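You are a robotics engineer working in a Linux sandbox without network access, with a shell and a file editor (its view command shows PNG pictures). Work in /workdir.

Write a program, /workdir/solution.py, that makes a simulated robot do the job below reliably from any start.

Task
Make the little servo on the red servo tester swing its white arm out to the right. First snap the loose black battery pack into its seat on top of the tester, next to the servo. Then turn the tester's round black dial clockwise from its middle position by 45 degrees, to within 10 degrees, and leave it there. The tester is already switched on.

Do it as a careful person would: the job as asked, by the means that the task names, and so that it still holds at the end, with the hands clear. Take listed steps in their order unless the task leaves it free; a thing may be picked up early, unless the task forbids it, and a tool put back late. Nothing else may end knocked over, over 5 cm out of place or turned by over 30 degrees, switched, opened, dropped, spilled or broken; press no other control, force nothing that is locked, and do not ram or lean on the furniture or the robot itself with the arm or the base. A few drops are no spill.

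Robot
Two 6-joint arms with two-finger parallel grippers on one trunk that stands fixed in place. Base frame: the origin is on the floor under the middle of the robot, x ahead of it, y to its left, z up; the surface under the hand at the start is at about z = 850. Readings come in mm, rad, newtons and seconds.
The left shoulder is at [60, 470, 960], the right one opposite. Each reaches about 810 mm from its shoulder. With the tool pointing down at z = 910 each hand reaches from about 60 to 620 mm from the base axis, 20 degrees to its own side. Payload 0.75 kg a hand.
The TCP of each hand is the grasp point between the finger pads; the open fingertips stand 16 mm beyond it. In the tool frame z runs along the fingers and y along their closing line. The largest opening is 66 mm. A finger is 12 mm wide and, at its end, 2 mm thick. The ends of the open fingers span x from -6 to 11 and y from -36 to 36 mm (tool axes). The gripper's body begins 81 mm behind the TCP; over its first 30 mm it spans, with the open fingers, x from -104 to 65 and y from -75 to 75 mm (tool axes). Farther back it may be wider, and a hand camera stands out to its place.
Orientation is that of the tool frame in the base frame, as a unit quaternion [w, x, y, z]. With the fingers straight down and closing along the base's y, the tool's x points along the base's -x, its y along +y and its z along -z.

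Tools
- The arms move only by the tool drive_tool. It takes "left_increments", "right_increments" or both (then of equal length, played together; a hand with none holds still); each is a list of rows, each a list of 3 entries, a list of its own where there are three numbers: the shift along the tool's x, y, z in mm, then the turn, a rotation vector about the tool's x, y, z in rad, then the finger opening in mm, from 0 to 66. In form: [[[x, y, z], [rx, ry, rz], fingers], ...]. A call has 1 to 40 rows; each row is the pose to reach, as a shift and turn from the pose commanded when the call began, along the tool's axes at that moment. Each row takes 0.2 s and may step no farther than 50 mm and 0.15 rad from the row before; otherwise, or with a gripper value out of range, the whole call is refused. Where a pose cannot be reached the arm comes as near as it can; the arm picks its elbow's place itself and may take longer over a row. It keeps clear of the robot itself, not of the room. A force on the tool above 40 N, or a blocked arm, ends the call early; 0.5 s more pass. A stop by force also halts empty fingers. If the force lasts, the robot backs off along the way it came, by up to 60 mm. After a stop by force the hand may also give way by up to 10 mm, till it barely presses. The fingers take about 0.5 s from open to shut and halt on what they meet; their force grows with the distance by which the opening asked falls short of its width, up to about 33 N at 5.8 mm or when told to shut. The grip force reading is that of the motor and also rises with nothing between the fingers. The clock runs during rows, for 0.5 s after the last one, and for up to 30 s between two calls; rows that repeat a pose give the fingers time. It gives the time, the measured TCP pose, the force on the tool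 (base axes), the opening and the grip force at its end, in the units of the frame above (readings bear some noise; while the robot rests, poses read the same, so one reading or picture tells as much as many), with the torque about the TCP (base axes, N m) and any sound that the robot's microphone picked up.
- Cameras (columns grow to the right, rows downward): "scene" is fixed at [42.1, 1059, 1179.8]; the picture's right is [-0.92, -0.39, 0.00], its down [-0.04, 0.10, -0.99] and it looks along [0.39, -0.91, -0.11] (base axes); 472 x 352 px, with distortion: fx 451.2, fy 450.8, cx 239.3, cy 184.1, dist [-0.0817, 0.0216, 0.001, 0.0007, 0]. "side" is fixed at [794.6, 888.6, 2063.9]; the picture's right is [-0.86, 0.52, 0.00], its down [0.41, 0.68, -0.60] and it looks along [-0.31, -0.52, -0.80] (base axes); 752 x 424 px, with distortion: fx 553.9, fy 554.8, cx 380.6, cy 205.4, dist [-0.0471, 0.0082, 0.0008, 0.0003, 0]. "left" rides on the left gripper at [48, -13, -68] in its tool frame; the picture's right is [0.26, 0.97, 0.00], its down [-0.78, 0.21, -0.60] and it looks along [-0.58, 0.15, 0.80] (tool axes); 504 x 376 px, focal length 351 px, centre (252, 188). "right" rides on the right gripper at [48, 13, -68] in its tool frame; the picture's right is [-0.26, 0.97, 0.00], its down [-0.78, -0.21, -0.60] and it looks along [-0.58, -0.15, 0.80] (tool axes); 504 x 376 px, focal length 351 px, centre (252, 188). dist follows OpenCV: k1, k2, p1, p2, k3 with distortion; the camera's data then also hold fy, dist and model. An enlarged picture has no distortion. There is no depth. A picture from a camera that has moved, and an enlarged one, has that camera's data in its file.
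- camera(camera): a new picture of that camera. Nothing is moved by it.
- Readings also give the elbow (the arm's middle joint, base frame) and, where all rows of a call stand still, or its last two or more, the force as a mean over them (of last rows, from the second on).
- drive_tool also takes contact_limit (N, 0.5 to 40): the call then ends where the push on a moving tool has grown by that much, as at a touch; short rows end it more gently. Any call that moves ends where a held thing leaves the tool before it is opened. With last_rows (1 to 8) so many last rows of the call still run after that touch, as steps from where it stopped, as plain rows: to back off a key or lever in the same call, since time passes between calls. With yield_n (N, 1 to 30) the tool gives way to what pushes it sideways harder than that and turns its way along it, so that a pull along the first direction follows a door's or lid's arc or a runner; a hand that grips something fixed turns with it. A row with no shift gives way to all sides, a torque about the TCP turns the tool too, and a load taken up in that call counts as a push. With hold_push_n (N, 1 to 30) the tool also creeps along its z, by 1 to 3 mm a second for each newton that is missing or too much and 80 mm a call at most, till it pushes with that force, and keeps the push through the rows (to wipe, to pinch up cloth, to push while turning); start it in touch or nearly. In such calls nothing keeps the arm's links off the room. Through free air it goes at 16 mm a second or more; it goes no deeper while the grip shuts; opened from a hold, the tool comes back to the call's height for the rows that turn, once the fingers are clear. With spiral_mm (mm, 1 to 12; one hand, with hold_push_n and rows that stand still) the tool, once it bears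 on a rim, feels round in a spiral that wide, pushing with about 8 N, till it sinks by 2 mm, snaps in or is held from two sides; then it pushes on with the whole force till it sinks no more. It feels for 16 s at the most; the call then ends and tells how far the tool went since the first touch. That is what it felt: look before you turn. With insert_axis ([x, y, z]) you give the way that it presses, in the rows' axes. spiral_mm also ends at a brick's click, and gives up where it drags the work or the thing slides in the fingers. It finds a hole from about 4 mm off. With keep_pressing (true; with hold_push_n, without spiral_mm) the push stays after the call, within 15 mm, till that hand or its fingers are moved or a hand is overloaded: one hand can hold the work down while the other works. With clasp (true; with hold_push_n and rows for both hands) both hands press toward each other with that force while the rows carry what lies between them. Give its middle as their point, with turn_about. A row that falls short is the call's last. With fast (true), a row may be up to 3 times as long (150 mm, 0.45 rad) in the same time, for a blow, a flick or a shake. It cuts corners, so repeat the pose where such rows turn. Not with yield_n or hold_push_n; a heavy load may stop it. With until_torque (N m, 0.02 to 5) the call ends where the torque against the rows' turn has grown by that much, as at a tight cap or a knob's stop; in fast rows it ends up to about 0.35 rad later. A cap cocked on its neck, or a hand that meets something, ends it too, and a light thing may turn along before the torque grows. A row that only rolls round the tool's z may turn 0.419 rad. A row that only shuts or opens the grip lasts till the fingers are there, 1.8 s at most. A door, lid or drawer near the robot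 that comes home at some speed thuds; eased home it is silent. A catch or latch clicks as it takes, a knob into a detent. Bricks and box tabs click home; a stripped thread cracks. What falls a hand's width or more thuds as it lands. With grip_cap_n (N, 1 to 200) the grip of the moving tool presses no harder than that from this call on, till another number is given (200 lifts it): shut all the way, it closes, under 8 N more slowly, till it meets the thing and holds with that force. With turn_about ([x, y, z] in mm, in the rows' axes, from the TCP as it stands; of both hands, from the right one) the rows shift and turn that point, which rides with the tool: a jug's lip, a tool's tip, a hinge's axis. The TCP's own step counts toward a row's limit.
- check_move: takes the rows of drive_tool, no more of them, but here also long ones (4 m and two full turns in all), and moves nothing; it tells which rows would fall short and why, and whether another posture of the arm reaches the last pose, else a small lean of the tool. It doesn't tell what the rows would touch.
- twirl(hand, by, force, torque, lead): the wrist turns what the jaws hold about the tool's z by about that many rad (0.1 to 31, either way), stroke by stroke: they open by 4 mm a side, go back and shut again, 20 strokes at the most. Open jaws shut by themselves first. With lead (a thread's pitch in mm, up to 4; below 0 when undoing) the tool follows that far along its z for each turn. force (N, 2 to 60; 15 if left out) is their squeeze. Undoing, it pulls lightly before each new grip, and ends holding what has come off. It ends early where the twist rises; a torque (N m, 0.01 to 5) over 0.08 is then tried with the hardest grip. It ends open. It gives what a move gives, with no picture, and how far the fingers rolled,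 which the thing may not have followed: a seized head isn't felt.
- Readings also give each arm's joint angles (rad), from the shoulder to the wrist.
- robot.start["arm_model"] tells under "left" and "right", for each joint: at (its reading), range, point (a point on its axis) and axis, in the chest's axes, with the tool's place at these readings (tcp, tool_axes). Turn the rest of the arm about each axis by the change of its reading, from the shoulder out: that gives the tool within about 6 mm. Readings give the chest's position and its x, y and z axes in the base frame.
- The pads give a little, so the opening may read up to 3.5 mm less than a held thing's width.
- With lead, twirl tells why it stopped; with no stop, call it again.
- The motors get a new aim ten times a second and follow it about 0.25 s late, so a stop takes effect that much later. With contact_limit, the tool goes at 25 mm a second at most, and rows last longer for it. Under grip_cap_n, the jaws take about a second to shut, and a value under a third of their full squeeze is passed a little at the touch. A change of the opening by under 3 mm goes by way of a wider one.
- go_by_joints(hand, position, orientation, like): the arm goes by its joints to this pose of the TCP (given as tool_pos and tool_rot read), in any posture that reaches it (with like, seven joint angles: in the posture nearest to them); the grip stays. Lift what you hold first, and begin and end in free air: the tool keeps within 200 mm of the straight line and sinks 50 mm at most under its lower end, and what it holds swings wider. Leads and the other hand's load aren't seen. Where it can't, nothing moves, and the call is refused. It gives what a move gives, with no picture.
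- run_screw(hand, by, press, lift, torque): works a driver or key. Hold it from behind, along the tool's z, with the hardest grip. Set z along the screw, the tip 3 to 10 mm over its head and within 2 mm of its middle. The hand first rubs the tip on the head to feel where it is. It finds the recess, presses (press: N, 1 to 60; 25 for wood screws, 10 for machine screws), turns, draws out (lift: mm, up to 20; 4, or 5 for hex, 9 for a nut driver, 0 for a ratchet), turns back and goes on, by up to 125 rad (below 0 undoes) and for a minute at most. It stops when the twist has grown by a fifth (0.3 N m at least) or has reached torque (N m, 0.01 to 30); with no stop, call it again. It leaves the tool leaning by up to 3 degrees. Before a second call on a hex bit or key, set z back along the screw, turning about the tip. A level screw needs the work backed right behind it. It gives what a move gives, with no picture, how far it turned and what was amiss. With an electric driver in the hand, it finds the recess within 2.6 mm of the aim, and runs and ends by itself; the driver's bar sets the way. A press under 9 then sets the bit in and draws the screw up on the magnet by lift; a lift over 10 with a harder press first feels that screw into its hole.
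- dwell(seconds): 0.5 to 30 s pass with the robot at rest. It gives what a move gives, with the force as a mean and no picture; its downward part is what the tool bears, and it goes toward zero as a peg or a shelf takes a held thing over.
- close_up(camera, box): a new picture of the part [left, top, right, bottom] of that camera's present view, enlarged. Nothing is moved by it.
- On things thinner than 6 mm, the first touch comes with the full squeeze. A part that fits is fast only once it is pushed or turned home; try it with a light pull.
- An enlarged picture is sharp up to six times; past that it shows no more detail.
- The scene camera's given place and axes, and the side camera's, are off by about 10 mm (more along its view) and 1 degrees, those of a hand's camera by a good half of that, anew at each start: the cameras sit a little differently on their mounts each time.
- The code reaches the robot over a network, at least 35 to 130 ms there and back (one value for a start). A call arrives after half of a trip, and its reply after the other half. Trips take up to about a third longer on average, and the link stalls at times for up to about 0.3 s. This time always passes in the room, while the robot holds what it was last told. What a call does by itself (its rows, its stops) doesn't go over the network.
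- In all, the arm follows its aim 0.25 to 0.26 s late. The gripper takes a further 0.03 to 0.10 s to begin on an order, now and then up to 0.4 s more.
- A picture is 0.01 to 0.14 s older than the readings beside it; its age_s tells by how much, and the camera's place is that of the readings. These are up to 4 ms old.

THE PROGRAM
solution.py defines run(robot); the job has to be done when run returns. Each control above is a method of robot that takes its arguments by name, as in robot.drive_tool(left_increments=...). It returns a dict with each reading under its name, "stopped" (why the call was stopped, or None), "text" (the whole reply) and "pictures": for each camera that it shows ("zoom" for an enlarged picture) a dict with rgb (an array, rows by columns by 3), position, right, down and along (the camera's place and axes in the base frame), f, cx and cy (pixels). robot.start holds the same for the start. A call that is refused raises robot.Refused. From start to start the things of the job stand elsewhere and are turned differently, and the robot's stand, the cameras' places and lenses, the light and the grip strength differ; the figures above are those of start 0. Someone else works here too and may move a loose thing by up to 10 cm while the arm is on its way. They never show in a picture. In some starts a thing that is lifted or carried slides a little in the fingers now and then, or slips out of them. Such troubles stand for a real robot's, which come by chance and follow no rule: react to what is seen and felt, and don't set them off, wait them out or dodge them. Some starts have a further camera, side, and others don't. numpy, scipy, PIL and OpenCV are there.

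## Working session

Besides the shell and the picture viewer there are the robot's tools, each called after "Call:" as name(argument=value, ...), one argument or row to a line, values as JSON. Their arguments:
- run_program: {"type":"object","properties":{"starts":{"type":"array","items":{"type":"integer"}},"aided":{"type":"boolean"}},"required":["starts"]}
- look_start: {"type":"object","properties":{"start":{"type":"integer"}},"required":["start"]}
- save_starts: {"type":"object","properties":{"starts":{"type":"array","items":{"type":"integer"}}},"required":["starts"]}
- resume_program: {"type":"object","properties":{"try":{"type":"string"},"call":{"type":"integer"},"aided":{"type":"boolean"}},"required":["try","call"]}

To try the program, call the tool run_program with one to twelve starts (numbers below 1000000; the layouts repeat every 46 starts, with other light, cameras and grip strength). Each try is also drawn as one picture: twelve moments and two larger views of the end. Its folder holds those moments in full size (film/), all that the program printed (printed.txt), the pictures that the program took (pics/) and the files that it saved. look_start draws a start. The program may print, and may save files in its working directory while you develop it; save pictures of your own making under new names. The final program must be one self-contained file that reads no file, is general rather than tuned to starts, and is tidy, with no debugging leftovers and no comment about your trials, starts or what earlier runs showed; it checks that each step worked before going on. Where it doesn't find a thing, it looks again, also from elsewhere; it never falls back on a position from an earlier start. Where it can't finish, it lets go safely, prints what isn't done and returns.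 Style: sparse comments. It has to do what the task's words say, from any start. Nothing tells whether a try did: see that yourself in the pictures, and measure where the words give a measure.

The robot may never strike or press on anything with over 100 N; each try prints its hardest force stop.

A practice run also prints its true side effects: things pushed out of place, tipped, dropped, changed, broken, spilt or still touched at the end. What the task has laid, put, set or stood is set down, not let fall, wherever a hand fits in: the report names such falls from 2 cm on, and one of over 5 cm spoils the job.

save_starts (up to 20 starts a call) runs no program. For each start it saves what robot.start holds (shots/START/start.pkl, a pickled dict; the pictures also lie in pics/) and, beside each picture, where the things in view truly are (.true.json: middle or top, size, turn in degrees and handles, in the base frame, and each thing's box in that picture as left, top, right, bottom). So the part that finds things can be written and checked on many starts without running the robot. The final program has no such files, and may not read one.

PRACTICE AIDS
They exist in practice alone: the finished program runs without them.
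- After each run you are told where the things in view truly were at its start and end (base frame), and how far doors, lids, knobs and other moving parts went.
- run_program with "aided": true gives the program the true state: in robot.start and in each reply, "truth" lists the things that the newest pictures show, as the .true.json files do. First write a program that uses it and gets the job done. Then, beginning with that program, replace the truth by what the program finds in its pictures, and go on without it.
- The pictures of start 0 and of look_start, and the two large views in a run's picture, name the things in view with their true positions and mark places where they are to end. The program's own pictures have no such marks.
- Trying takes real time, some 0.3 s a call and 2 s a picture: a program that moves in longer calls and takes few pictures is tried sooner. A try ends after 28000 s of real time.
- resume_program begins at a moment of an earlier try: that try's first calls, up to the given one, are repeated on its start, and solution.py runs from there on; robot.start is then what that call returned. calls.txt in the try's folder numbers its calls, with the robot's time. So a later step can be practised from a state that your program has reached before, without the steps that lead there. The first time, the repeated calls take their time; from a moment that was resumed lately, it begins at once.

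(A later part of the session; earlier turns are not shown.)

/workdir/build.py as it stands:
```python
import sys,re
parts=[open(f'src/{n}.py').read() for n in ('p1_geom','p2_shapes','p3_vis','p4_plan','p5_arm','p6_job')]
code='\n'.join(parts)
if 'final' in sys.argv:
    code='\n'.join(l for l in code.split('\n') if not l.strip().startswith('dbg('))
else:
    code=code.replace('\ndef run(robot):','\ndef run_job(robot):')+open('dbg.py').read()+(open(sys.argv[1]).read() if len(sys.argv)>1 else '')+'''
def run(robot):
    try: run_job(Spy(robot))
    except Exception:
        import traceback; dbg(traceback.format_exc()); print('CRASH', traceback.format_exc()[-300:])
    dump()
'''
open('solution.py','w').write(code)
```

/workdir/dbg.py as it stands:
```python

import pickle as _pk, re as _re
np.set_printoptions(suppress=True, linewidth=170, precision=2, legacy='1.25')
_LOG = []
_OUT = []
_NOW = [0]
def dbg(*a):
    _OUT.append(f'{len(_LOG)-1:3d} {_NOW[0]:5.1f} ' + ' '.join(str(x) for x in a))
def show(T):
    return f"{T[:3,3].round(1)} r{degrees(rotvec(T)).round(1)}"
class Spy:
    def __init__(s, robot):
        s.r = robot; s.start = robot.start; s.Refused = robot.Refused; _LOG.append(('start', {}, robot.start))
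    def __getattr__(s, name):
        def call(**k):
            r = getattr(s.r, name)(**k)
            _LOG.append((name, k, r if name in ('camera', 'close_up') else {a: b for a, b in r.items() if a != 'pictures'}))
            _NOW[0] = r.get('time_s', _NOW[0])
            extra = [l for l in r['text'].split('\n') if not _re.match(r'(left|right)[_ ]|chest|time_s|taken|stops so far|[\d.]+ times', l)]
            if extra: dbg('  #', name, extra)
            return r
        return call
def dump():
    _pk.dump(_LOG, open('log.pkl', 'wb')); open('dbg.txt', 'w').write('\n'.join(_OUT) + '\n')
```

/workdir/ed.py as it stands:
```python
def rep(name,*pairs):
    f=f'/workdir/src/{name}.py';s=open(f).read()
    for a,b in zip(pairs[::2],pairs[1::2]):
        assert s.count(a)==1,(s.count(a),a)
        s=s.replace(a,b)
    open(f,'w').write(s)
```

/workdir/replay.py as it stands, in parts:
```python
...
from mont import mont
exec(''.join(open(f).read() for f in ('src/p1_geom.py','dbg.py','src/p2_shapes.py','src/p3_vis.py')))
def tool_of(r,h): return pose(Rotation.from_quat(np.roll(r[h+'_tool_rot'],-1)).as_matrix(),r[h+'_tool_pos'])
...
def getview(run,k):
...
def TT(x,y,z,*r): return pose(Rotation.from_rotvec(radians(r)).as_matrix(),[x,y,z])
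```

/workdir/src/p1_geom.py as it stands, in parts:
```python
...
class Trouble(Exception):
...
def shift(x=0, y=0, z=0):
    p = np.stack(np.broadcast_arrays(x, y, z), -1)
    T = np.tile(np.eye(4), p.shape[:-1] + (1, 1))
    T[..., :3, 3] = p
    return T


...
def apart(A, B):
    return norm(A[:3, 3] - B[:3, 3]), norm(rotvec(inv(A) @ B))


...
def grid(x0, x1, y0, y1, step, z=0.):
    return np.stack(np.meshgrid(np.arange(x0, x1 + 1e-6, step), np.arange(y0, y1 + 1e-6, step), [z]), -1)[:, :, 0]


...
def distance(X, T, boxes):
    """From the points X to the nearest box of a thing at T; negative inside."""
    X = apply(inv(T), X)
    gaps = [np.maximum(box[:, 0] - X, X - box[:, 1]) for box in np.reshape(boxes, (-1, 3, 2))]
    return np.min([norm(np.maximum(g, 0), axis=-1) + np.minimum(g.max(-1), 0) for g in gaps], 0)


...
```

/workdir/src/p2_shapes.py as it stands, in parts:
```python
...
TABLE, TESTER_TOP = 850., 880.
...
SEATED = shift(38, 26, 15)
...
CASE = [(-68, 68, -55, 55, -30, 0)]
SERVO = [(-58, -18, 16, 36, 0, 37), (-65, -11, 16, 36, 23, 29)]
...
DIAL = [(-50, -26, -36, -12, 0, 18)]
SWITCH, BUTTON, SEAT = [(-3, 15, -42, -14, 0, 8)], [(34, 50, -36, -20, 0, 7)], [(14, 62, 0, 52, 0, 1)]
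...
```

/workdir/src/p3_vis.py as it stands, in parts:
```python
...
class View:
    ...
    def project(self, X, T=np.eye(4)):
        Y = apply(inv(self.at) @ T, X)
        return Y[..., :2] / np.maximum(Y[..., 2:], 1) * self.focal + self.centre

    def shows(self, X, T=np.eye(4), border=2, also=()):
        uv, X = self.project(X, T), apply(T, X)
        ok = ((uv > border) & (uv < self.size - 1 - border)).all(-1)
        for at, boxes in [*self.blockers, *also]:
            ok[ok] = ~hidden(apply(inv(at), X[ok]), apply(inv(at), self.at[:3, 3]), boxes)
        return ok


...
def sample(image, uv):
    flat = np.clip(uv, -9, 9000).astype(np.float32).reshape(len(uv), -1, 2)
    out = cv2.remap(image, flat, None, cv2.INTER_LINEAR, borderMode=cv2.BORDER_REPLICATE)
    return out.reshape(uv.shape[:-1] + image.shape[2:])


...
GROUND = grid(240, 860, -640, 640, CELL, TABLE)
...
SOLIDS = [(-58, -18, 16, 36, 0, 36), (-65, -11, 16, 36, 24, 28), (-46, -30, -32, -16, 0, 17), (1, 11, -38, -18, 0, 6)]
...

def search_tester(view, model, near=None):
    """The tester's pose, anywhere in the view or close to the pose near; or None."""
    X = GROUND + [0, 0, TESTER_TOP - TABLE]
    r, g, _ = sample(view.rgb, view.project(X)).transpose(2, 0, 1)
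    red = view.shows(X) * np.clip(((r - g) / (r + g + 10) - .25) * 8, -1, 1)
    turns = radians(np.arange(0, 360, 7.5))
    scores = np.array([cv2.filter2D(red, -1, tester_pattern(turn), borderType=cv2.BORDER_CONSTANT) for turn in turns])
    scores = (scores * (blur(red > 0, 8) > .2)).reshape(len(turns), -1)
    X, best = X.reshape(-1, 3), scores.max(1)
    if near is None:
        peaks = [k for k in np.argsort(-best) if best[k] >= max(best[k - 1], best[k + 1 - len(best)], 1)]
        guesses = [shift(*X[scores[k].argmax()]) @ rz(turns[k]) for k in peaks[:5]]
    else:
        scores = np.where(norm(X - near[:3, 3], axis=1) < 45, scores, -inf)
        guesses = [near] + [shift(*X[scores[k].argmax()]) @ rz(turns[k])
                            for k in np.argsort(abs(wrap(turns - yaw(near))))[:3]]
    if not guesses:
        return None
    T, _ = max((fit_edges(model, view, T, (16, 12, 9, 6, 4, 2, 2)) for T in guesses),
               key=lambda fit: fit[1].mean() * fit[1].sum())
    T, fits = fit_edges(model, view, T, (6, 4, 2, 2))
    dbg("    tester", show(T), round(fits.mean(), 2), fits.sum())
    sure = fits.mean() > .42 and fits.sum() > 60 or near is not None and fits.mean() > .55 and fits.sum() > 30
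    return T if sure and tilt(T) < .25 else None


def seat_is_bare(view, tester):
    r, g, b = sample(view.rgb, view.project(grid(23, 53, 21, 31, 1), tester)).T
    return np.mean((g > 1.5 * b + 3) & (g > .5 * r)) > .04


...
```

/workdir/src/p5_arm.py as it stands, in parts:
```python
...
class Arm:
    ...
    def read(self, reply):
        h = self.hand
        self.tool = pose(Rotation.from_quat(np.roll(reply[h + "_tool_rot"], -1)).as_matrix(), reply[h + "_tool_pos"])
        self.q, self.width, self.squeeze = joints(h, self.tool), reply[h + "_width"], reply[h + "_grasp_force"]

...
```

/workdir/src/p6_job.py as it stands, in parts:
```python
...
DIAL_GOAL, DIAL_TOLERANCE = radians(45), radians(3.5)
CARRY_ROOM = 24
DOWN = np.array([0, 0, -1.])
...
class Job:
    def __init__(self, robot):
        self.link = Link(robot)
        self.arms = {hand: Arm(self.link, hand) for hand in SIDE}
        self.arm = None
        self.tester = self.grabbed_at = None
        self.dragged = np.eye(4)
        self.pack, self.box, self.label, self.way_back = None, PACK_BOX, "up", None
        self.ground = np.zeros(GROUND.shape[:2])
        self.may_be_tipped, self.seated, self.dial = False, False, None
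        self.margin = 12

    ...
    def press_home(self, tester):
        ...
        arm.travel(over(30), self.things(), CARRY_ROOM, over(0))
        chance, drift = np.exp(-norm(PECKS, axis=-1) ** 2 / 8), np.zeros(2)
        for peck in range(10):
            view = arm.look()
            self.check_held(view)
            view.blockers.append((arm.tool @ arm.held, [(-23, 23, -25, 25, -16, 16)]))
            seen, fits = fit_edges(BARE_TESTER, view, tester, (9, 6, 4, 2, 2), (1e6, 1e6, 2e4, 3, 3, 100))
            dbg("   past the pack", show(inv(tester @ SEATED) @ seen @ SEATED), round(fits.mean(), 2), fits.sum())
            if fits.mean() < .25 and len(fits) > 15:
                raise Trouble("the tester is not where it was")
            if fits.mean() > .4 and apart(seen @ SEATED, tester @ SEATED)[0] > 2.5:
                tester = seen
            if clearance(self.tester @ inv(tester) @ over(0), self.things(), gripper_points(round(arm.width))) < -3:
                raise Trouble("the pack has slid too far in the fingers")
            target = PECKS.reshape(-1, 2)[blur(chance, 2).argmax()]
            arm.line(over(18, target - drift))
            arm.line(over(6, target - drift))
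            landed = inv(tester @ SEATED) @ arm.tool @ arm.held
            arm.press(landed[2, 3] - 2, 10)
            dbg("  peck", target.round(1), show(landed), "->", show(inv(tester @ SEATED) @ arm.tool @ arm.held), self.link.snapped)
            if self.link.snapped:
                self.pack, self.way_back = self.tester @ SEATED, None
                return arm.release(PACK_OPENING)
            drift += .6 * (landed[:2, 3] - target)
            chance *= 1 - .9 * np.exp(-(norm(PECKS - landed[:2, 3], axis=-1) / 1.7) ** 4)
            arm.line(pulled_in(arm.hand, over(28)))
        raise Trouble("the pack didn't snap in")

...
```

```bash
cd /workdir; python3 - <<'E'
from ed import rep
rep('p3_vis','''def seat_is_bare(view, tester):''','''def red_case_at(view, tester):
    """Whether the picture is red where the case's top should show, and not red around it."""
    X = grid(-130, 130, -130, 130, 4).reshape(-1, 3)
    r, g, _ = sample(view.rgb, view.project(X, tester)).T
    red = r - g > .25 * (r + g + 10)
    top = view.shows(X, tester, also=[(tester, SOLIDS)]) & (distance(X - [0, 0, 10], np.eye(4), CASE) < -5)
    top &= distance(X, np.eye(4), SEAT + SERVO + DIAL + SWITCH + BUTTON) > 5
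    around = view.shows(X - [0, 0, 30], tester, also=[(tester, [(-76, 76, -63, 63, -30, 0)])])
    r, g, _ = sample(view.rgb, view.project(X - [0, 0, 30], tester)).T
    return red[top].mean(), top.sum(), (r - g > .25 * (r + g + 10))[around].mean(), around.sum()


def seat_is_bare(view, tester):''')
E
cat > t33.py <<'E'
exec(open('replay.py').read())
import re
for l in open('/tmp/pp.txt'):
    run,k,a,b=l.split();v,tool=getview(run,int(k))
    t=open(f'runs/{run}/dbg.txt').read().split('past the pack')[0]
    def parse(m):
        x=[float(s) for s in re.findall(r'-?[0-9.]+',m)];return TT(*x[:6])
    T=parse(re.findall(r' tester (\[.*)',t)[-1]);P=parse(re.findall(r' label (\[.*)',t)[-1])
    v.blockers.append((P,[(-23, 23, -25, 25, -16, 16)]))
    f=lambda T:'%.2f/%d %.2f/%d'%red_case_at(v,T)
    print(run[2:],f(T),'|',' | '.join(f(shift(30*cos(a),30*sin(a))@T) for a in (0,pi/2,pi,-pi/2)))
E
python3 t33.py 2>/dev/null
```

```text
0_start3 0.96/23 0.00/321 | 0.62/21 0.00/73 | 0.51/35 0.00/346 | 0.26/31 0.00/380 | nan/0 0.18/365
1_start11 0.95/101 0.00/388 | 0.76/51 0.00/198 | 0.67/69 0.12/359 | 0.69/55 0.00/539 | 0.57/86 0.09/465
1_start12 0.75/129 0.00/260 | 0.54/57 0.16/305 | 0.47/110 0.02/217 | 0.33/123 0.10/258 | 0.22/54 0.16/289
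1_start15 0.82/141 0.00/503 | 0.30/71 0.10/447 | 0.48/93 0.02/430 | 0.35/133 0.05/478 | 0.38/55 0.12/443
1_start16 0.77/52 0.00/512 | 0.95/22 0.01/299 | 0.32/37 0.00/415 | 0.30/23 0.00/477 | 0.53/17 0.02/498
1_start18 0.96/141 0.00/461 | 0.93/59 0.00/247 | 0.62/130 0.06/401 | 0.65/96 0.00/483 | 0.71/90 0.21/507
1_start8 0.76/122 0.00/554 | 0.41/115 0.00/390 | 0.44/91 0.04/703 | 0.40/96 0.15/418 | 0.77/60 0.01/520
1_start9 0.70/103 0.00/484 | 0.52/107 0.00/312 | 0.42/91 0.05/446 | 0.33/54 0.08/348 | 0.51/57 0.03/493
2_start16 0.75/55 0.00/461 | 0.74/19 0.02/244 | 0.38/34 0.00/371 | 0.67/21 0.00/558 | 0.71/17 0.02/490
2_start19 0.86/74 0.00/345 | 0.16/56 0.27/394 | 0.76/71 0.17/373 | 0.49/72 0.13/469 | 0.71/70 0.04/356
2_start21 0.79/84 0.00/615 | 0.63/27 0.07/730 | 0.33/60 0.11/621 | 0.35/54 0.06/398 | 0.65/96 0.02/629
2_start22 0.72/67 0.00/320 | 0.23/94 0.19/275 | 0.46/39 0.13/343 | 0.65/31 0.01/361 | 0.78/40 0.00/462
```

```bash
cd /workdir; python3 - <<'E'
from ed import rep
s=open('src/p3_vis.py').read()
a=s.index('def red_case_at');b=s.index('def seat_is_bare')
s=s[:a]+'''def red_case_at(view, tester):
    """Whether the picture is red where the case's top should show, and not red around it."""
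    X, here = grid(-130, 130, -130, 130, 4).reshape(-1, 3), np.eye(4)
    top = X[(distance(X - [0, 0, 10], here, CASE) < -5) & (distance(X, here, SEAT + SERVO + DIAL + SWITCH + BUTTON) > 5)]
    for points, hiding, wanted in ((top, SOLIDS, (.5, 1)), (X - [0, 0, 30], [(-76, 76, -63, 63, -30, 0)], (0, .08))):
        seen = view.shows(points, tester, also=[(tester, hiding)])
        if seen.sum() > 10 and not wanted[0] <= np.mean(redness(view, points, tester)[seen] > 0) <= wanted[1]:
            return False
    return True


'''+s[b:]
open('src/p3_vis.py','w').write(s)
rep('p3_vis','''def search_tester(view, model, near=None):
    """The tester's pose, anywhere in the view or close to the pose near; or None."""
    X = GROUND + [0, 0, TESTER_TOP - TABLE]
    r, g, _ = sample(view.rgb, view.project(X)).transpose(2, 0, 1)
    red = view.shows(X) * np.clip(((r - g) / (r + g + 10) - .25) * 8, -1, 1)
''','''def redness(view, X, T=np.eye(4)):
    r, g, _ = np.moveaxis(sample(view.rgb, view.project(X, T)), -1, 0)
    return np.clip(((r - g) / (r + g + 10) - .25) * 8, -1, 1)


def search_tester(view, model, near=None):
    """The tester's pose, anywhere in the view or close to the pose near; or None."""
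    X = GROUND + [0, 0, TESTER_TOP - TABLE]
    red = view.shows(X) * redness(view, X)
''')
rep('p6_job','''            if fits.mean() < .25 and len(fits) > 15:
                raise Trouble("the tester is not where it was")
            if fits.mean() > .4 and apart(seen @ SEATED, tester @ SEATED)[0] > 2.5:
                tester = seen
''','''            if fits.mean() > .4:
                tester = seen if apart(seen @ SEATED, tester @ SEATED)[0] > 2.5 else tester
            elif fits.mean() < .25 and len(fits) > 25 or not red_case_at(view, tester):
                raise Trouble("the tester is not where it was")
''','''                self.pack, self.way_back = self.tester @ SEATED, None
''','''                self.pack, self.way_back, self.margin = self.tester @ SEATED, None, MARGIN
''','self.margin = 12','self.margin = MARGIN','CARRY_ROOM = 24','CARRY_ROOM, MARGIN = 24, 12')
E
sed -i "s/f=lambda T:.*/f=lambda T:str(int(red_case_at(v,T)))/; s/shift(30\*cos(a),30\*sin(a))/shift(45*cos(a),45*sin(a))/" t33.py; python3 t33.py | tr '\n' ';'; python3 build.py
```

```text
0_start3 1 | 0 | 1 | 0 | 0;1_start11 1 | 1 | 0 | 1 | 0;1_start12 1 | 0 | 1 | 0 | 0;1_start15 1 | 0 | 1 | 0 | 0;1_start16 1 | 1 | 0 | 0 | 1;1_start18 1 | 1 | 0 | 1 | 0;1_start8 1 | 0 | 0 | 0 | 1;1_start9 1 | 0 | 0 | 0 | 0;2_start16 1 | 0 | 0 | 0 | 1;2_start19 1 | 0 | 0 | 0 | 0;2_start21 1 | 0 | 0 | 0 | 1;2_start22 1 | 0 | 0 | 1 | 0;
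```

Call:
run_program(
  starts=[23,25,26,27,28,29,30,31,32,33,34,13],
)

```text
start 23: the program ran to its end; ended at 213 s after 108 calls; force stops 0; side effects: none; picture: runs/023_start23/film.png
truly, at the start (base frame, mm): servo tester middle [581.0, 57.0, 884.0], turned 153.0 degrees; servo angle dial middle [626.0, 61.0, 889.0], turned to -0.0 degrees (shut -90.0, open 90.0); battery pack middle [450.0, 0.0, 865.0], turned -90.0 degrees; servo horn middle [591.0, 14.0, 921.0], turned to -0.0 degrees (shut -92.0, open 92.0); sweep button middle [556.0, 101.0, 883.0], slid to -0.0 (shut 0.0, open 3.0); jumper wire middle [506.0, 278.0, 852.0], turned 50.0 degrees; servo tester switch middle [588.0, 84.0, 882.0], turned to 12.0 degrees (shut -12.0, open 12.0); practice board middle [570.0, 340.0, 858.0], turned -86.0 degrees
truly, at the end (base frame, mm): servo tester middle [580.0, 58.0, 884.0], turned 154.0 degrees; servo angle dial middle [624.0, 63.0, 889.0], turned to 43.9 degrees (shut -90.0, open 90.0); alcohol dispenser dish middle [550.0, 550.0, 950.0], slid to -0.0 (shut 0.0, open 7.0); flux brush middle [538.0, 475.0, 866.0], turned -32.0 degrees; alcohol dispenser middle [550.0, 550.0, 894.0], turned -90.0 degrees; jumper wire middle [529.0, 401.0, 852.0], turned -55.0 degrees; jumper wire middle [506.0, 278.0, 852.0], turned 50.0 degrees; jumper wire middle [569.0, 429.0, 852.0], turned -15.0 degrees; practice board middle [570.0, 340.0, 858.0], turned -86.0 degrees; printed block middle [555.0, 672.0, 863.0], turned -66.0 degrees; three-way terminal block middle [628.0, 365.0, 857.0], turned -62.0 degrees
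truly, parts that move: servo angle dial turns from -90 (shut) to 90 (open) degrees: -0 at the start, -0.6 to 43.9 on the way, 43.9 at the end; servo horn turns from -92 (shut) to 92 (open) degrees: -0 at the start, -0.4 to 43.7 on the way, 43.7 at the end; sweep button slides from 0 (shut) to 3 (open) mm: -0 at the start, -0 to -0 on the way, -0 at the end; servo tester switch turns from -12 (shut) to 12 (open) degrees: 12 at the start, 12 to 12 on the way, 12 at the end; alcohol dispenser dish slides from 0 (shut) to 7 (open) mm: -0 at the start, -0 to -0 on the way, -0 at the end; third-lowest-row far-left drawer slides from 0 (shut) to 118 (open) mm: 0 at the start, 0 to 0 on the way, 0 at the end; bottom-row far-left drawer slides from 0 (shut) to 118 (open) mm: 0 at the start, 0 to 0 on the way, 0 at the end; second-lowest-row far-left drawer slides from 0 (shut) to 118 (open) mm: 0 at the start, 0 to 0 on the way, 0 at the end
Done.

start 25: the program ran to its end; ended at 148 s after 63 calls; force stops 0; side effects: none; picture: runs/023_start25/film.png
truly, at the start (base frame, mm): servo tester middle [533.0, -62.0, 884.0], turned -48.0 degrees; servo angle dial middle [490.0, -50.0, 889.0], turned to -0.0 degrees (shut -90.0, open 90.0); battery pack middle [450.0, -200.0, 865.0], turned -90.0 degrees; servo tester switch middle [516.0, -85.0, 882.0], turned to 12.0 degrees (shut -12.0, open 12.0); sweep button middle [540.0, -112.0, 883.0], slid to -0.0 (shut 0.0, open 3.0); jumper wire middle [506.0, 78.0, 852.0], turned 50.0 degrees; servo horn middle [539.0, -19.0, 921.0], turned to -0.0 degrees (shut -92.0, open 92.0); jumper wire middle [529.0, 201.0, 852.0], turned -55.0 degrees; practice board middle [570.0, 140.0, 858.0], turned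 -86.0 degrees; flux brush middle [538.0, 275.0, 866.0], turned -32.0 degrees; jumper wire middle [569.0, 229.0, 852.0], turned -15.0 degrees; alcohol dispenser dish middle [550.0, 350.0, 950.0], slid to -0.0 (shut 0.0, open 7.0); three-way terminal block middle [628.0, 165.0, 857.0], turned -62.0 degrees; alcohol dispenser middle [550.0, 350.0, 894.0], turned -90.0 degrees
truly, at the end (base frame, mm): servo tester middle [531.0, -63.0, 884.0], turned -48.0 degrees; servo angle dial middle [487.0, -51.0, 889.0], turned to 43.8 degrees (shut -90.0, open 90.0); alcohol dispenser dish middle [550.0, 350.0, 950.0], slid to -0.0 (shut 0.0, open 7.0); alcohol dispenser middle [550.0, 350.0, 894.0], turned -90.0 degrees; vise crank middle [540.0, 583.0, 886.0], turned to 0.0 degrees (shut 0.0, open 3960.0); printed block middle [555.0, 472.0, 863.0], turned -66.0 degrees; flux brush middle [538.0, 275.0, 866.0], turned -32.0 degrees; vise jaw middle [630.0, 585.0, 885.0], slid to 0.0 (shut 0.0, open 44.0)
truly, parts that move: servo angle dial turns from -90 (shut) to 90 (open) degrees: -0 at the start, -0.1 to 43.8 on the way, 43.8 at the end; servo tester switch turns from -12 (shut) to 12 (open) degrees: 12 at the start, 12 to 12 on the way, 12 at the end; sweep button slides from 0 (shut) to 3 (open) mm: -0 at the start, -0 to -0 on the way, -0 at the end; servo horn turns from -92 (shut) to 92 (open) degrees: -0 at the start, -0 to 43.7 on the way, 43.7 at the end; alcohol dispenser dish slides from 0 (shut) to 7 (open) mm: -0 at the start, -0 to -0 on the way, -0 at the end; vise crank turns from 0 (shut) to 3960 (open) degrees: 0 at the start, 0 to 0 on the way, 0 at the end; vise jaw slides from 0 (shut) to 44 (open) mm: 0 at the start, 0 to 0 on the way, 0 at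 the end
Done.

start 26: the program ran to its end; ended at 213 s after 97 calls; force stops 0; side effects: none; picture: runs/023_start26/film.png
truly, at the start (base frame, mm): servo tester middle [471.0, 37.0, 885.0], turned 37.0 degrees; servo angle dial middle [454.0, -5.0, 890.0], turned to -0.0 degrees (shut -90.0, open 90.0); servo horn middle [428.0, 47.0, 922.0], turned to -0.0 degrees (shut -92.0, open 92.0); battery pack middle [450.0, -150.0, 865.0], turned -90.0 degrees; servo tester switch middle [492.0, 18.0, 883.0], turned to 12.0 degrees (shut -12.0, open 12.0); jumper wire middle [506.0, 128.0, 852.0], turned 50.0 degrees; sweep button middle [521.0, 39.0, 884.0], slid to -0.0 (shut 0.0, open 3.0); jumper wire middle [528.0, 252.0, 852.0], turned -55.0 degrees; practice board middle [570.0, 190.0, 858.0], turned -86.0 degrees; flux brush middle [538.0, 325.0, 866.0], turned -32.0 degrees; jumper wire middle [569.0, 279.0, 852.0], turned -15.0 degrees; alcohol dispenser dish middle [550.0, 400.0, 950.0], slid to -0.0 (shut 0.0, open 7.0); three-way terminal block middle [628.0, 215.0, 857.0], turned -62.0 degrees; alcohol dispenser middle [550.0, 400.0, 894.0], turned -90.0 degrees
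truly, at the end (base frame, mm): servo tester middle [470.0, 37.0, 885.0], turned 38.0 degrees; servo angle dial middle [454.0, -6.0, 890.0], turned to 45.6 degrees (shut -90.0, open 90.0); alcohol dispenser dish middle [550.0, 400.0, 950.0], slid to -0.0 (shut 0.0, open 7.0); alcohol dispenser middle [550.0, 400.0, 894.0], turned -90.0 degrees; flux brush middle [538.0, 325.0, 866.0], turned -32.0 degrees; printed block middle [555.0, 522.0, 863.0], turned -66.0 degrees; vise crank middle [540.0, 633.0, 886.0], turned to 0.0 degrees (shut 0.0, open 3960.0); jumper wire middle [528.0, 252.0, 852.0], turned -55.0 degrees; jumper wire middle [569.0, 279.0, 852.0], turned -15.0 degrees
truly, parts that move: servo angle dial turns from -90 (shut) to 90 (open) degrees: -0 at the start, -0 to 45.6 on the way, 45.6 at the end; servo horn turns from -92 (shut) to 92 (open) degrees: -0 at the start, -0 to 45.4 on the way, 45.4 at the end; servo tester switch turns from -12 (shut) to 12 (open) degrees: 12 at the start, 12 to 12 on the way, 12 at the end; sweep button slides from 0 (shut) to 3 (open) mm: -0 at the start, -0 to -0 on the way, -0 at the end; alcohol dispenser dish slides from 0 (shut) to 7 (open) mm: -0 at the start, -0 to -0 on the way, -0 at the end; vise crank turns from 0 (shut) to 3960 (open) degrees: 0 at the start, 0 to 0 on the way, 0 at the end
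Done.

start 27: the program ran to its end; ended at 231 s after 111 calls; force stops 2, the hardest at 40 N; side effects: none; picture: runs/023_start27/film.png
truly, at the start (base frame, mm): servo tester middle [579.0, -119.0, 884.0], turned 41.0 degrees; servo angle dial middle [566.0, -162.0, 889.0], turned to -0.0 degrees (shut -90.0, open 90.0); vise crank middle [540.0, 583.0, 886.0], turned to 0.0 degrees (shut 0.0, open 3960.0); scrap cup middle [550.0, 720.0, 880.0], turned -90.0 degrees; vise jaw middle [630.0, 585.0, 885.0], slid to 0.0 (shut 0.0, open 44.0); printed block middle [555.0, 472.0, 863.0], turned -66.0 degrees; small vise middle [645.0, 585.0, 876.0], turned -90.0 degrees; battery pack middle [450.0, -200.0, 865.0], turned -90.0 degrees; alcohol dispenser dish middle [550.0, 350.0, 950.0], slid to -0.0 (shut 0.0, open 7.0); parts dish middle [645.0, 800.0, 867.0], turned -90.0 degrees; alcohol dispenser middle [550.0, 350.0, 894.0], turned -90.0 degrees; potentiometer middle [696.0, 673.0, 861.0], turned 40.0 degrees; servo horn middle [536.0, -112.0, 921.0], turned to -0.0 degrees (shut -92.0, open 92.0); solder reel middle [688.0, 440.0, 863.0], turned 125.0 degrees; parts scale middle [600.0, 950.0, 861.0], turned -90.0 degrees; servo tester switch middle [602.0, -136.0, 882.0], turned to 12.0 degrees (shut -12.0, open 12.0)
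truly, at the end (base frame, mm): servo tester middle [576.0, -118.0, 884.0], turned 38.0 degrees; servo angle dial middle [561.0, -160.0, 889.0], turned to 45.5 degrees (shut -90.0, open 90.0); alcohol dispenser dish middle [550.0, 350.0, 950.0], slid to -0.0 (shut 0.0, open 7.0); alcohol dispenser middle [550.0, 350.0, 894.0], turned -90.0 degrees; vise crank middle [540.0, 583.0, 886.0], turned to 0.0 degrees (shut 0.0, open 3960.0); printed block middle [555.0, 472.0, 863.0], turned -66.0 degrees; flux brush middle [538.0, 275.0, 866.0], turned -32.0 degrees; vise jaw middle [630.0, 585.0, 885.0], slid to 0.0 (shut 0.0, open 44.0)
truly, parts that move: servo angle dial turns from -90 (shut) to 90 (open) degrees: -0 at the start, -0.2 to 45.5 on the way, 45.5 at the end; vise crank turns from 0 (shut) to 3960 (open) degrees: 0 at the start, 0 to 0 on the way, 0 at the end; vise jaw slides from 0 (shut) to 44 (open) mm: 0 at the start, 0 to 0 on the way, 0 at the end; alcohol dispenser dish slides from 0 (shut) to 7 (open) mm: -0 at the start, -0 to -0 on the way, -0 at the end; servo horn turns from -92 (shut) to 92 (open) degrees: -0 at the start, -0 to 45.4 on the way, 45.4 at the end; servo tester switch turns from -12 (shut) to 12 (open) degrees: 12 at the start, 12 to 12 on the way, 12 at the end; sweep button slides from 0 (shut) to 3 (open) mm: -0 at the start, -0 to -0 on the way, -0 at the end; relays drawer slides from 0 (shut) to 118 (open) mm: 0 at the start, 0 to 0 on the way, 0 at the end
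Setback: the pack slipped out of the fingers
Done.

start 28: the program ran to its end; ended at 176 s after 79 calls; force stops 0; side effects: none; picture: runs/023_start28/film.png
truly, at the start (base frame, mm): servo tester middle [602.0, -63.0, 884.0], turned -7.0 degrees; servo angle dial middle [561.0, -83.0, 889.0], turned to -0.0 degrees (shut -90.0, open 90.0); battery pack middle [450.0, -200.0, 865.0], turned -90.0 degrees; jumper wire middle [506.0, 78.0, 852.0], turned 50.0 degrees; servo horn middle [578.0, -27.0, 921.0], turned to -0.0 degrees (shut -92.0, open 92.0); jumper wire middle [529.0, 201.0, 852.0], turned -55.0 degrees; servo tester switch middle [605.0, -92.0, 882.0], turned to 12.0 degrees (shut -12.0, open 12.0); practice board middle [570.0, 140.0, 858.0], turned -86.0 degrees; flux brush middle [538.0, 275.0, 866.0], turned -32.0 degrees; sweep button middle [640.0, -96.0, 883.0], slid to -0.0 (shut 0.0, open 3.0); jumper wire middle [569.0, 229.0, 852.0], turned -15.0 degrees; alcohol dispenser dish middle [550.0, 350.0, 950.0], slid to -0.0 (shut 0.0, open 7.0); three-way terminal block middle [628.0, 165.0, 857.0], turned -62.0 degrees; alcohol dispenser middle [550.0, 350.0, 894.0], turned -90.0 degrees
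truly, at the end (base frame, mm): servo tester middle [578.0, -85.0, 884.0], turned -25.0 degrees; servo angle dial middle [533.0, -91.0, 889.0], turned to 47.3 degrees (shut -90.0, open 90.0); alcohol dispenser dish middle [550.0, 350.0, 950.0], slid to -0.0 (shut 0.0, open 7.0); alcohol dispenser middle [550.0, 350.0, 894.0], turned -90.0 degrees; vise crank middle [540.0, 583.0, 886.0], turned to 0.0 degrees (shut 0.0, open 3960.0); printed block middle [555.0, 472.0, 863.0], turned -66.0 degrees; flux brush middle [538.0, 275.0, 866.0], turned -32.0 degrees; vise jaw middle [630.0, 585.0, 885.0], slid to 0.0 (shut 0.0, open 44.0)
truly, parts that move: servo angle dial turns from -90 (shut) to 90 (open) degrees: -0 at the start, -0 to 47.3 on the way, 47.3 at the end; servo horn turns from -92 (shut) to 92 (open) degrees: -0 at the start, -0 to 47.1 on the way, 47.1 at the end; servo tester switch turns from -12 (shut) to 12 (open) degrees: 12 at the start, 12 to 12 on the way, 12 at the end; sweep button slides from 0 (shut) to 3 (open) mm: -0 at the start, -0 to -0 on the way, -0 at the end; alcohol dispenser dish slides from 0 (shut) to 7 (open) mm: -0 at the start, -0 to -0 on the way, -0 at the end; vise crank turns from 0 (shut) to 3960 (open) degrees: 0 at the start, 0 to 0 on the way, 0 at the end; vise jaw slides from 0 (shut) to 44 (open) mm: 0 at the start, 0 to 0 on the way, 0 at the end; boards drawer slides from 0 (shut) to 118 (open) mm: 0 at the start, 0 to 0 on the way, 0 at the end
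Done.

start 29: the program ran to its end; ended at 219 s after 105 calls; force stops 1, the hardest at 40 N; side effects: none; picture: runs/023_start29/film.png
truly, at the start (base frame, mm): servo tester middle [589.0, 118.0, 884.0], turned 146.0 degrees; servo angle dial middle [634.0, 117.0, 889.0], turned to -0.0 degrees (shut -90.0, open 90.0); battery pack middle [450.0, 0.0, 865.0], turned -90.0 degrees; jumper wire middle [506.0, 278.0, 852.0], turned 50.0 degrees; sweep button middle [570.0, 165.0, 883.0], slid to -0.0 (shut 0.0, open 3.0); practice board middle [570.0, 340.0, 858.0], turned -86.0 degrees; jumper wire middle [529.0, 401.0, 852.0], turned -55.0 degrees; servo tester switch middle [600.0, 144.0, 882.0], turned to 12.0 degrees (shut -12.0, open 12.0); servo horn middle [593.0, 74.0, 921.0], turned to -0.0 degrees (shut -92.0, open 92.0); flux brush middle [538.0, 475.0, 866.0], turned -32.0 degrees; jumper wire middle [569.0, 429.0, 852.0], turned -15.0 degrees; three-way terminal block middle [628.0, 365.0, 857.0], turned -62.0 degrees; alcohol dispenser dish middle [550.0, 550.0, 950.0], slid to -0.0 (shut 0.0, open 7.0); alcohol dispenser middle [550.0, 550.0, 894.0], turned -90.0 degrees
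truly, at the end (base frame, mm): servo tester middle [590.0, 118.0, 884.0], turned 145.0 degrees; servo angle dial middle [634.0, 115.0, 889.0], turned to 45.0 degrees (shut -90.0, open 90.0); alcohol dispenser dish middle [550.0, 550.0, 950.0], slid to -0.0 (shut 0.0, open 7.0); flux brush middle [538.0, 475.0, 866.0], turned -32.0 degrees; alcohol dispenser middle [550.0, 550.0, 894.0], turned -90.0 degrees; jumper wire middle [506.0, 278.0, 852.0], turned 50.0 degrees; jumper wire middle [569.0, 429.0, 852.0], turned -15.0 degrees; practice board middle [570.0, 340.0, 858.0], turned -86.0 degrees; printed block middle [555.0, 672.0, 863.0], turned -66.0 degrees; three-way terminal block middle [628.0, 365.0, 857.0], turned -62.0 degrees
truly, parts that move: servo angle dial turns from -90 (shut) to 90 (open) degrees: -0 at the start, -0.3 to 45 on the way, 45 at the end; sweep button slides from 0 (shut) to 3 (open) mm: -0 at the start, -0 to -0 on the way, -0 at the end; servo tester switch turns from -12 (shut) to 12 (open) degrees: 12 at the start, 12 to 12 on the way, 12 at the end; servo horn turns from -92 (shut) to 92 (open) degrees: -0 at the start, -0 to 44.9 on the way, 44.9 at the end; alcohol dispenser dish slides from 0 (shut) to 7 (open) mm: -0 at the start, -0 to -0 on the way, -0 at the end; fourth-lowest-row far-left drawer slides from 0 (shut) to 118 (open) mm: 0 at the start, 0 to 0 on the way, 0 at the end; third-lowest-row far-left drawer slides from 0 (shut) to 118 (open) mm: 0 at the start, 0 to 0 on the way, 0 at the end
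Done.

start 30: the program ran to its end; ended at 161 s after 83 calls; force stops 0; side effects: none; picture: runs/023_start30/film.png
truly, at the start (base frame, mm): servo tester middle [563.0, -66.0, 884.0], turned -115.0 degrees; servo angle dial middle [557.0, -21.0, 889.0], turned to -0.0 degrees (shut -90.0, open 90.0); battery pack middle [450.0, -200.0, 865.0], turned -90.0 degrees; sweep button middle [520.0, -92.0, 883.0], slid to -0.0 (shut 0.0, open 3.0); jumper wire middle [506.0, 78.0, 852.0], turned 50.0 degrees; servo tester switch middle [535.0, -60.0, 882.0], turned to 12.0 degrees (shut -12.0, open 12.0); jumper wire middle [528.0, 202.0, 852.0], turned -55.0 degrees; servo horn middle [605.0, -55.0, 921.0], turned to -0.0 degrees (shut -92.0, open 92.0); practice board middle [570.0, 140.0, 858.0], turned -86.0 degrees; flux brush middle [538.0, 275.0, 866.0], turned -32.0 degrees; jumper wire middle [569.0, 229.0, 852.0], turned -15.0 degrees; alcohol dispenser dish middle [550.0, 350.0, 950.0], slid to -0.0 (shut 0.0, open 7.0); three-way terminal block middle [628.0, 165.0, 857.0], turned -62.0 degrees; alcohol dispenser middle [550.0, 350.0, 894.0], turned -90.0 degrees
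truly, at the end (base frame, mm): servo tester middle [564.0, -63.0, 884.0], turned -117.0 degrees; servo angle dial middle [560.0, -18.0, 889.0], turned to 42.9 degrees (shut -90.0, open 90.0); alcohol dispenser dish middle [550.0, 350.0, 950.0], slid to -0.0 (shut 0.0, open 7.0); alcohol dispenser middle [550.0, 350.0, 894.0], turned -90.0 degrees; vise crank middle [540.0, 583.0, 886.0], turned to 0.0 degrees (shut 0.0, open 3960.0); printed block middle [555.0, 472.0, 863.0], turned -66.0 degrees; flux brush middle [538.0, 275.0, 866.0], turned -32.0 degrees; vise jaw middle [630.0, 585.0, 885.0], slid to 0.0 (shut 0.0, open 44.0)
truly, parts that move: servo angle dial turns from -90 (shut) to 90 (open) degrees: -0 at the start, -0.4 to 42.9 on the way, 42.9 at the end; sweep button slides from 0 (shut) to 3 (open) mm: -0 at the start, -0 to -0 on the way, -0 at the end; servo tester switch turns from -12 (shut) to 12 (open) degrees: 12 at the start, 12 to 12 on the way, 12 at the end; servo horn turns from -92 (shut) to 92 (open) degrees: -0 at the start, -0 to 42.5 on the way, 42.5 at the end; alcohol dispenser dish slides from 0 (shut) to 7 (open) mm: -0 at the start, -0 to -0 on the way, -0 at the end; vise crank turns from 0 (shut) to 3960 (open) degrees: 0 at the start, 0 to 0 on the way, 0 at the end; vise jaw slides from 0 (shut) to 44 (open) mm: 0 at the start, 0 to 0 on the way, 0 at the end
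Done.

start 31: the program ran to its end; ended at 131 s after 62 calls; force stops 0; side effects: none; picture: runs/023_start31/film.png
truly, at the start (base frame, mm): servo tester middle [507.0, 5.0, 884.0], turned -115.0 degrees; servo angle dial middle [502.0, 50.0, 889.0], turned to -0.0 degrees (shut -90.0, open 90.0); battery pack middle [450.0, -150.0, 865.0], turned -90.0 degrees; sweep button middle [464.0, -21.0, 883.0], slid to -0.0 (shut 0.0, open 3.0); servo tester switch middle [479.0, 11.0, 882.0], turned to 12.0 degrees (shut -12.0, open 12.0); servo horn middle [549.0, 16.0, 921.0], turned to -0.0 degrees (shut -92.0, open 92.0); jumper wire middle [506.0, 128.0, 852.0], turned 50.0 degrees; jumper wire middle [529.0, 251.0, 852.0], turned -55.0 degrees; practice board middle [570.0, 190.0, 858.0], turned -86.0 degrees; flux brush middle [538.0, 325.0, 866.0], turned -32.0 degrees; jumper wire middle [569.0, 279.0, 852.0], turned -15.0 degrees; alcohol dispenser dish middle [550.0, 400.0, 950.0], slid to -0.0 (shut 0.0, open 7.0); three-way terminal block middle [628.0, 215.0, 857.0], turned -62.0 degrees
truly, at the end (base frame, mm): servo tester middle [505.0, 4.0, 884.0], turned -115.0 degrees; servo angle dial middle [499.0, 48.0, 889.0], turned to 44.9 degrees (shut -90.0, open 90.0); alcohol dispenser dish middle [550.0, 400.0, 950.0], slid to -0.0 (shut 0.0, open 7.0); alcohol dispenser middle [550.0, 400.0, 894.0], turned -90.0 degrees; printed block middle [555.0, 522.0, 863.0], turned -66.0 degrees; flux brush middle [538.0, 325.0, 866.0], turned -32.0 degrees; vise crank middle [540.0, 633.0, 886.0], turned to 0.0 degrees (shut 0.0, open 3960.0); jumper wire middle [529.0, 251.0, 852.0], turned -55.0 degrees; jumper wire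 middle [569.0, 279.0, 852.0], turned -15.0 degrees
truly, parts that move: servo angle dial turns from -90 (shut) to 90 (open) degrees: -0 at the start, -0 to 44.9 on the way, 44.9 at the end; sweep button slides from 0 (shut) to 3 (open) mm: -0 at the start, -0 to -0 on the way, -0 at the end; servo tester switch turns from -12 (shut) to 12 (open) degrees: 12 at the start, 12 to 12 on the way, 12 at the end; servo horn turns from -92 (shut) to 92 (open) degrees: -0 at the start, -0 to 44.5 on the way, 44.5 at the end; alcohol dispenser dish slides from 0 (shut) to 7 (open) mm: -0 at the start, -0 to -0 on the way, -0 at the end; vise crank turns from 0 (shut) to 3960 (open) degrees: 0 at the start, 0 to 0 on the way, 0 at the end
Done.

start 32: the program ran to its end; ended at 167 s after 85 calls; force stops 0; side effects: none; picture: runs/023_start32/film.png
truly, at the start (base frame, mm): servo tester middle [620.0, 112.0, 884.0], turned -48.0 degrees; servo angle dial middle [577.0, 124.0, 889.0], turned to -0.0 degrees (shut -90.0, open 90.0); battery pack middle [450.0, 0.0, 865.0], turned -90.0 degrees; jumper wire middle [506.0, 278.0, 852.0], turned 50.0 degrees; practice board middle [570.0, 340.0, 858.0], turned -86.0 degrees; servo horn middle [626.0, 155.0, 921.0], turned to -0.0 degrees (shut -92.0, open 92.0); jumper wire middle [528.0, 402.0, 852.0], turned -55.0 degrees; servo tester switch middle [603.0, 89.0, 882.0], turned to 12.0 degrees (shut -12.0, open 12.0); flux brush middle [538.0, 475.0, 866.0], turned -32.0 degrees; jumper wire middle [569.0, 429.0, 852.0], turned -15.0 degrees; three-way terminal block middle [628.0, 365.0, 857.0], turned -62.0 degrees; sweep button middle [627.0, 62.0, 883.0], slid to -0.0 (shut 0.0, open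 3.0); alcohol dispenser dish middle [550.0, 550.0, 950.0], slid to -0.0 (shut 0.0, open 7.0); alcohol dispenser middle [550.0, 550.0, 894.0], turned -90.0 degrees
truly, at the end (base frame, mm): servo tester middle [602.0, 125.0, 884.0], turned -42.0 degrees; servo angle dial middle [558.0, 133.0, 889.0], turned to 45.5 degrees (shut -90.0, open 90.0); alcohol dispenser dish middle [550.0, 550.0, 950.0], slid to -0.0 (shut 0.0, open 7.0); flux brush middle [538.0, 475.0, 866.0], turned -32.0 degrees; alcohol dispenser middle [550.0, 550.0, 894.0], turned -90.0 degrees; jumper wire middle [506.0, 278.0, 852.0], turned 50.0 degrees; jumper wire middle [569.0, 429.0, 852.0], turned -15.0 degrees; practice board middle [570.0, 340.0, 858.0], turned -86.0 degrees; printed block middle [555.0, 672.0, 863.0], turned -66.0 degrees; three-way terminal block middle [628.0, 365.0, 857.0], turned -62.0 degrees
truly, parts that move: servo angle dial turns from -90 (shut) to 90 (open) degrees: -0 at the start, -0.1 to 45.5 on the way, 45.5 at the end; servo horn turns from -92 (shut) to 92 (open) degrees: -0 at the start, -0 to 45.2 on the way, 45.2 at the end; servo tester switch turns from -12 (shut) to 12 (open) degrees: 12 at the start, 12 to 12 on the way, 12 at the end; sweep button slides from 0 (shut) to 3 (open) mm: -0 at the start, -0 to -0 on the way, -0 at the end; alcohol dispenser dish slides from 0 (shut) to 7 (open) mm: -0 at the start, -0 to -0 on the way, -0 at the end; boards drawer slides from 0 (shut) to 118 (open) mm: 0 at the start, 0 to 0 on the way, 0 at the end
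Done.

start 33: the program ran to its end; ended at 134 s after 62 calls; force stops 0; side effects: none; picture: runs/023_start33/film.png
truly, at the start (base frame, mm): servo tester middle [571.0, -98.0, 884.0], turned -24.0 degrees; servo angle dial middle [527.0, -105.0, 889.0], turned to -0.0 degrees (shut -90.0, open 90.0); battery pack middle [450.0, -200.0, 865.0], turned -90.0 degrees; servo tester switch middle [565.0, -126.0, 882.0], turned to 12.0 degrees (shut -12.0, open 12.0); servo horn middle [559.0, -56.0, 921.0], turned to -0.0 degrees (shut -92.0, open 92.0); sweep button middle [598.0, -141.0, 883.0], slid to -0.0 (shut 0.0, open 3.0); jumper wire middle [506.0, 78.0, 852.0], turned 50.0 degrees; jumper wire middle [529.0, 201.0, 852.0], turned -55.0 degrees; practice board middle [570.0, 140.0, 858.0], turned -86.0 degrees; flux brush middle [538.0, 275.0, 866.0], turned -32.0 degrees; jumper wire middle [569.0, 229.0, 852.0], turned -15.0 degrees; three-way terminal block middle [628.0, 165.0, 857.0], turned -62.0 degrees; alcohol dispenser dish middle [550.0, 350.0, 950.0], slid to -0.0 (shut 0.0, open 7.0)
truly, at the end (base frame, mm): servo tester middle [570.0, -98.0, 884.0], turned -25.0 degrees; servo angle dial middle [525.0, -104.0, 889.0], turned to 43.0 degrees (shut -90.0, open 90.0); alcohol dispenser dish middle [550.0, 350.0, 950.0], slid to -0.0 (shut 0.0, open 7.0); alcohol dispenser middle [550.0, 350.0, 894.0], turned -90.0 degrees; vise crank middle [540.0, 583.0, 886.0], turned to 0.0 degrees (shut 0.0, open 3960.0); printed block middle [555.0, 472.0, 863.0], turned -66.0 degrees; flux brush middle [538.0, 275.0, 866.0], turned -32.0 degrees; vise jaw middle [630.0, 585.0, 885.0], slid to 0.0 (shut 0.0, open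 44.0)
truly, parts that move: servo angle dial turns from -90 (shut) to 90 (open) degrees: -0 at the start, -0.1 to 43.8 on the way, 43 at the end; servo tester switch turns from -12 (shut) to 12 (open) degrees: 12 at the start, 12 to 12 on the way, 12 at the end; servo horn turns from -92 (shut) to 92 (open) degrees: -0 at the start, -0 to 43.6 on the way, 43.6 at the end; sweep button slides from 0 (shut) to 3 (open) mm: -0 at the start, -0 to -0 on the way, -0 at the end; alcohol dispenser dish slides from 0 (shut) to 7 (open) mm: -0 at the start, -0 to -0 on the way, -0 at the end; vise crank turns from 0 (shut) to 3960 (open) degrees: 0 at the start, 0 to 0 on the way, 0 at the end; vise jaw slides from 0 (shut) to 44 (open) mm: 0 at the start, 0 to 0 on the way, 0 at the end
Done.

start 34: the program ran to its end; ended at 207 s after 53 calls; force stops 0; side effects: none; picture: runs/023_start34/film.png
truly, at the start (base frame, mm): servo tester middle [611.0, -17.0, 884.0], turned -37.0 degrees; servo angle dial middle [566.0, -13.0, 889.0], turned to -0.0 degrees (shut -90.0, open 90.0); battery pack middle [500.0, -200.0, 865.0], turned -90.0 degrees; jumper wire middle [556.0, 78.0, 852.0], turned 50.0 degrees; servo horn middle [609.0, 27.0, 921.0], turned to -0.0 degrees (shut -92.0, open 92.0); jumper wire middle [578.0, 202.0, 852.0], turned -55.0 degrees; servo tester switch middle [599.0, -43.0, 882.0], turned to 12.0 degrees (shut -12.0, open 12.0); practice board middle [620.0, 140.0, 858.0], turned -86.0 degrees; flux brush middle [588.0, 275.0, 866.0], turned -32.0 degrees; jumper wire middle [619.0, 229.0, 852.0], turned -15.0 degrees; sweep button middle [627.0, -65.0, 883.0], slid to -0.0 (shut 0.0, open 3.0); alcohol dispenser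 dish middle [600.0, 350.0, 950.0], slid to -0.0 (shut 0.0, open 7.0)
truly, at the end (base frame, mm): servo tester middle [611.0, -17.0, 884.0], turned -37.0 degrees; servo angle dial middle [566.0, -13.0, 889.0], turned to -0.0 degrees (shut -90.0, open 90.0); alcohol dispenser dish middle [600.0, 350.0, 950.0], slid to -0.0 (shut 0.0, open 7.0); alcohol dispenser middle [600.0, 350.0, 894.0], turned -90.0 degrees; vise crank middle [590.0, 583.0, 886.0], turned to 0.0 degrees (shut 0.0, open 3960.0); printed block middle [605.0, 472.0, 863.0], turned -66.0 degrees; battery pack middle [500.0, -200.0, 865.0], turned -90.0 degrees; flux brush middle [588.0, 275.0, 866.0], turned -32.0 degrees
truly, parts that move: servo angle dial turns from -90 (shut) to 90 (open) degrees: -0 at the start, -0 to -0 on the way, -0 at the end; servo horn turns from -92 (shut) to 92 (open) degrees: -0 at the start, -0 to -0 on the way, -0 at the end; servo tester switch turns from -12 (shut) to 12 (open) degrees: 12 at the start, 12 to 12 on the way, 12 at the end; sweep button slides from 0 (shut) to 3 (open) mm: -0 at the start, -0 to -0 on the way, -0 at the end; alcohol dispenser dish slides from 0 (shut) to 7 (open) mm: -0 at the start, -0 to -0 on the way, -0 at the end; vise crank turns from 0 (shut) to 3960 (open) degrees: 0 at the start, 0 to 0 on the way, 0 at the end
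Setback: no way to move the pack
Setback: no way to move the pack
Setback: no way to move the pack
Setback: no way to move the pack
Setback: no way to move the pack
Setback: no way to move the pack
Setback: no way to move the pack
Setback: no way to move the pack
Setback: no way to move the pack
Not done: the pack is not snapped into its seat; the dial is not at 45 degrees (no way to move the pack)

start 13: the program ran to its end; ended at 266 s after 142 calls; force stops 0; side effects: servo horn was changed; picture: runs/023_start13/film.png
truly, at the start (base frame, mm): servo tester middle [607.0, 149.0, 884.0], turned 126.0 degrees; servo angle dial middle [649.0, 132.0, 889.0], turned to -0.0 degrees (shut -90.0, open 90.0); battery pack middle [450.0, 0.0, 865.0], turned -90.0 degrees; servo horn middle [596.0, 106.0, 921.0], turned to -0.0 degrees (shut -92.0, open 92.0); jumper wire middle [506.0, 278.0, 852.0], turned 50.0 degrees; sweep button middle [605.0, 199.0, 883.0], slid to -0.0 (shut 0.0, open 3.0); servo tester switch middle [626.0, 170.0, 882.0], turned to 12.0 degrees (shut -12.0, open 12.0); practice board middle [570.0, 340.0, 858.0], turned -86.0 degrees
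truly, at the end (base frame, mm): servo tester middle [606.0, 146.0, 884.0], turned 124.0 degrees; servo angle dial middle [647.0, 128.0, 889.0], turned to 42.8 degrees (shut -90.0, open 90.0); alcohol dispenser dish middle [550.0, 550.0, 950.0], slid to -0.0 (shut 0.0, open 7.0); flux brush middle [538.0, 475.0, 866.0], turned -32.0 degrees; alcohol dispenser middle [550.0, 550.0, 894.0], turned -90.0 degrees; jumper wire middle [506.0, 278.0, 852.0], turned 50.0 degrees; practice board middle [570.0, 340.0, 858.0], turned -86.0 degrees; three-way terminal block middle [628.0, 365.0, 857.0], turned -62.0 degrees
truly, parts that move: servo angle dial turns from -90 (shut) to 90 (open) degrees: -0 at the start, -0.5 to 42.9 on the way, 42.8 at the end; servo horn turns from -92 (shut) to 92 (open) degrees: -0 at the start, -0.5 to 42.4 on the way, 42.4 at the end; sweep button slides from 0 (shut) to 3 (open) mm: -0 at the start, -0 to -0 on the way, -0 at the end; servo tester switch turns from -12 (shut) to 12 (open) degrees: 12 at the start, 12 to 12 on the way, 12 at the end; alcohol dispenser dish slides from 0 (shut) to 7 (open) mm: -0 at the start, -0 to -0 on the way, -0 at the end; fifth-lowest-row second-from-left drawer slides from 0 (shut) to 118 (open) mm: 0 at the start, 0 to 0 on the way, 0 at the end; relays drawer slides from 0 (shut) to 118 (open) mm: 0 at the start, 0 to 0 on the way, 0 at the end; fifth-lowest-row far-left drawer slides from 0 (shut) to 118 (open) mm: 0 at the start, 0 to 0 on the way, 0 at the end
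Done.
```

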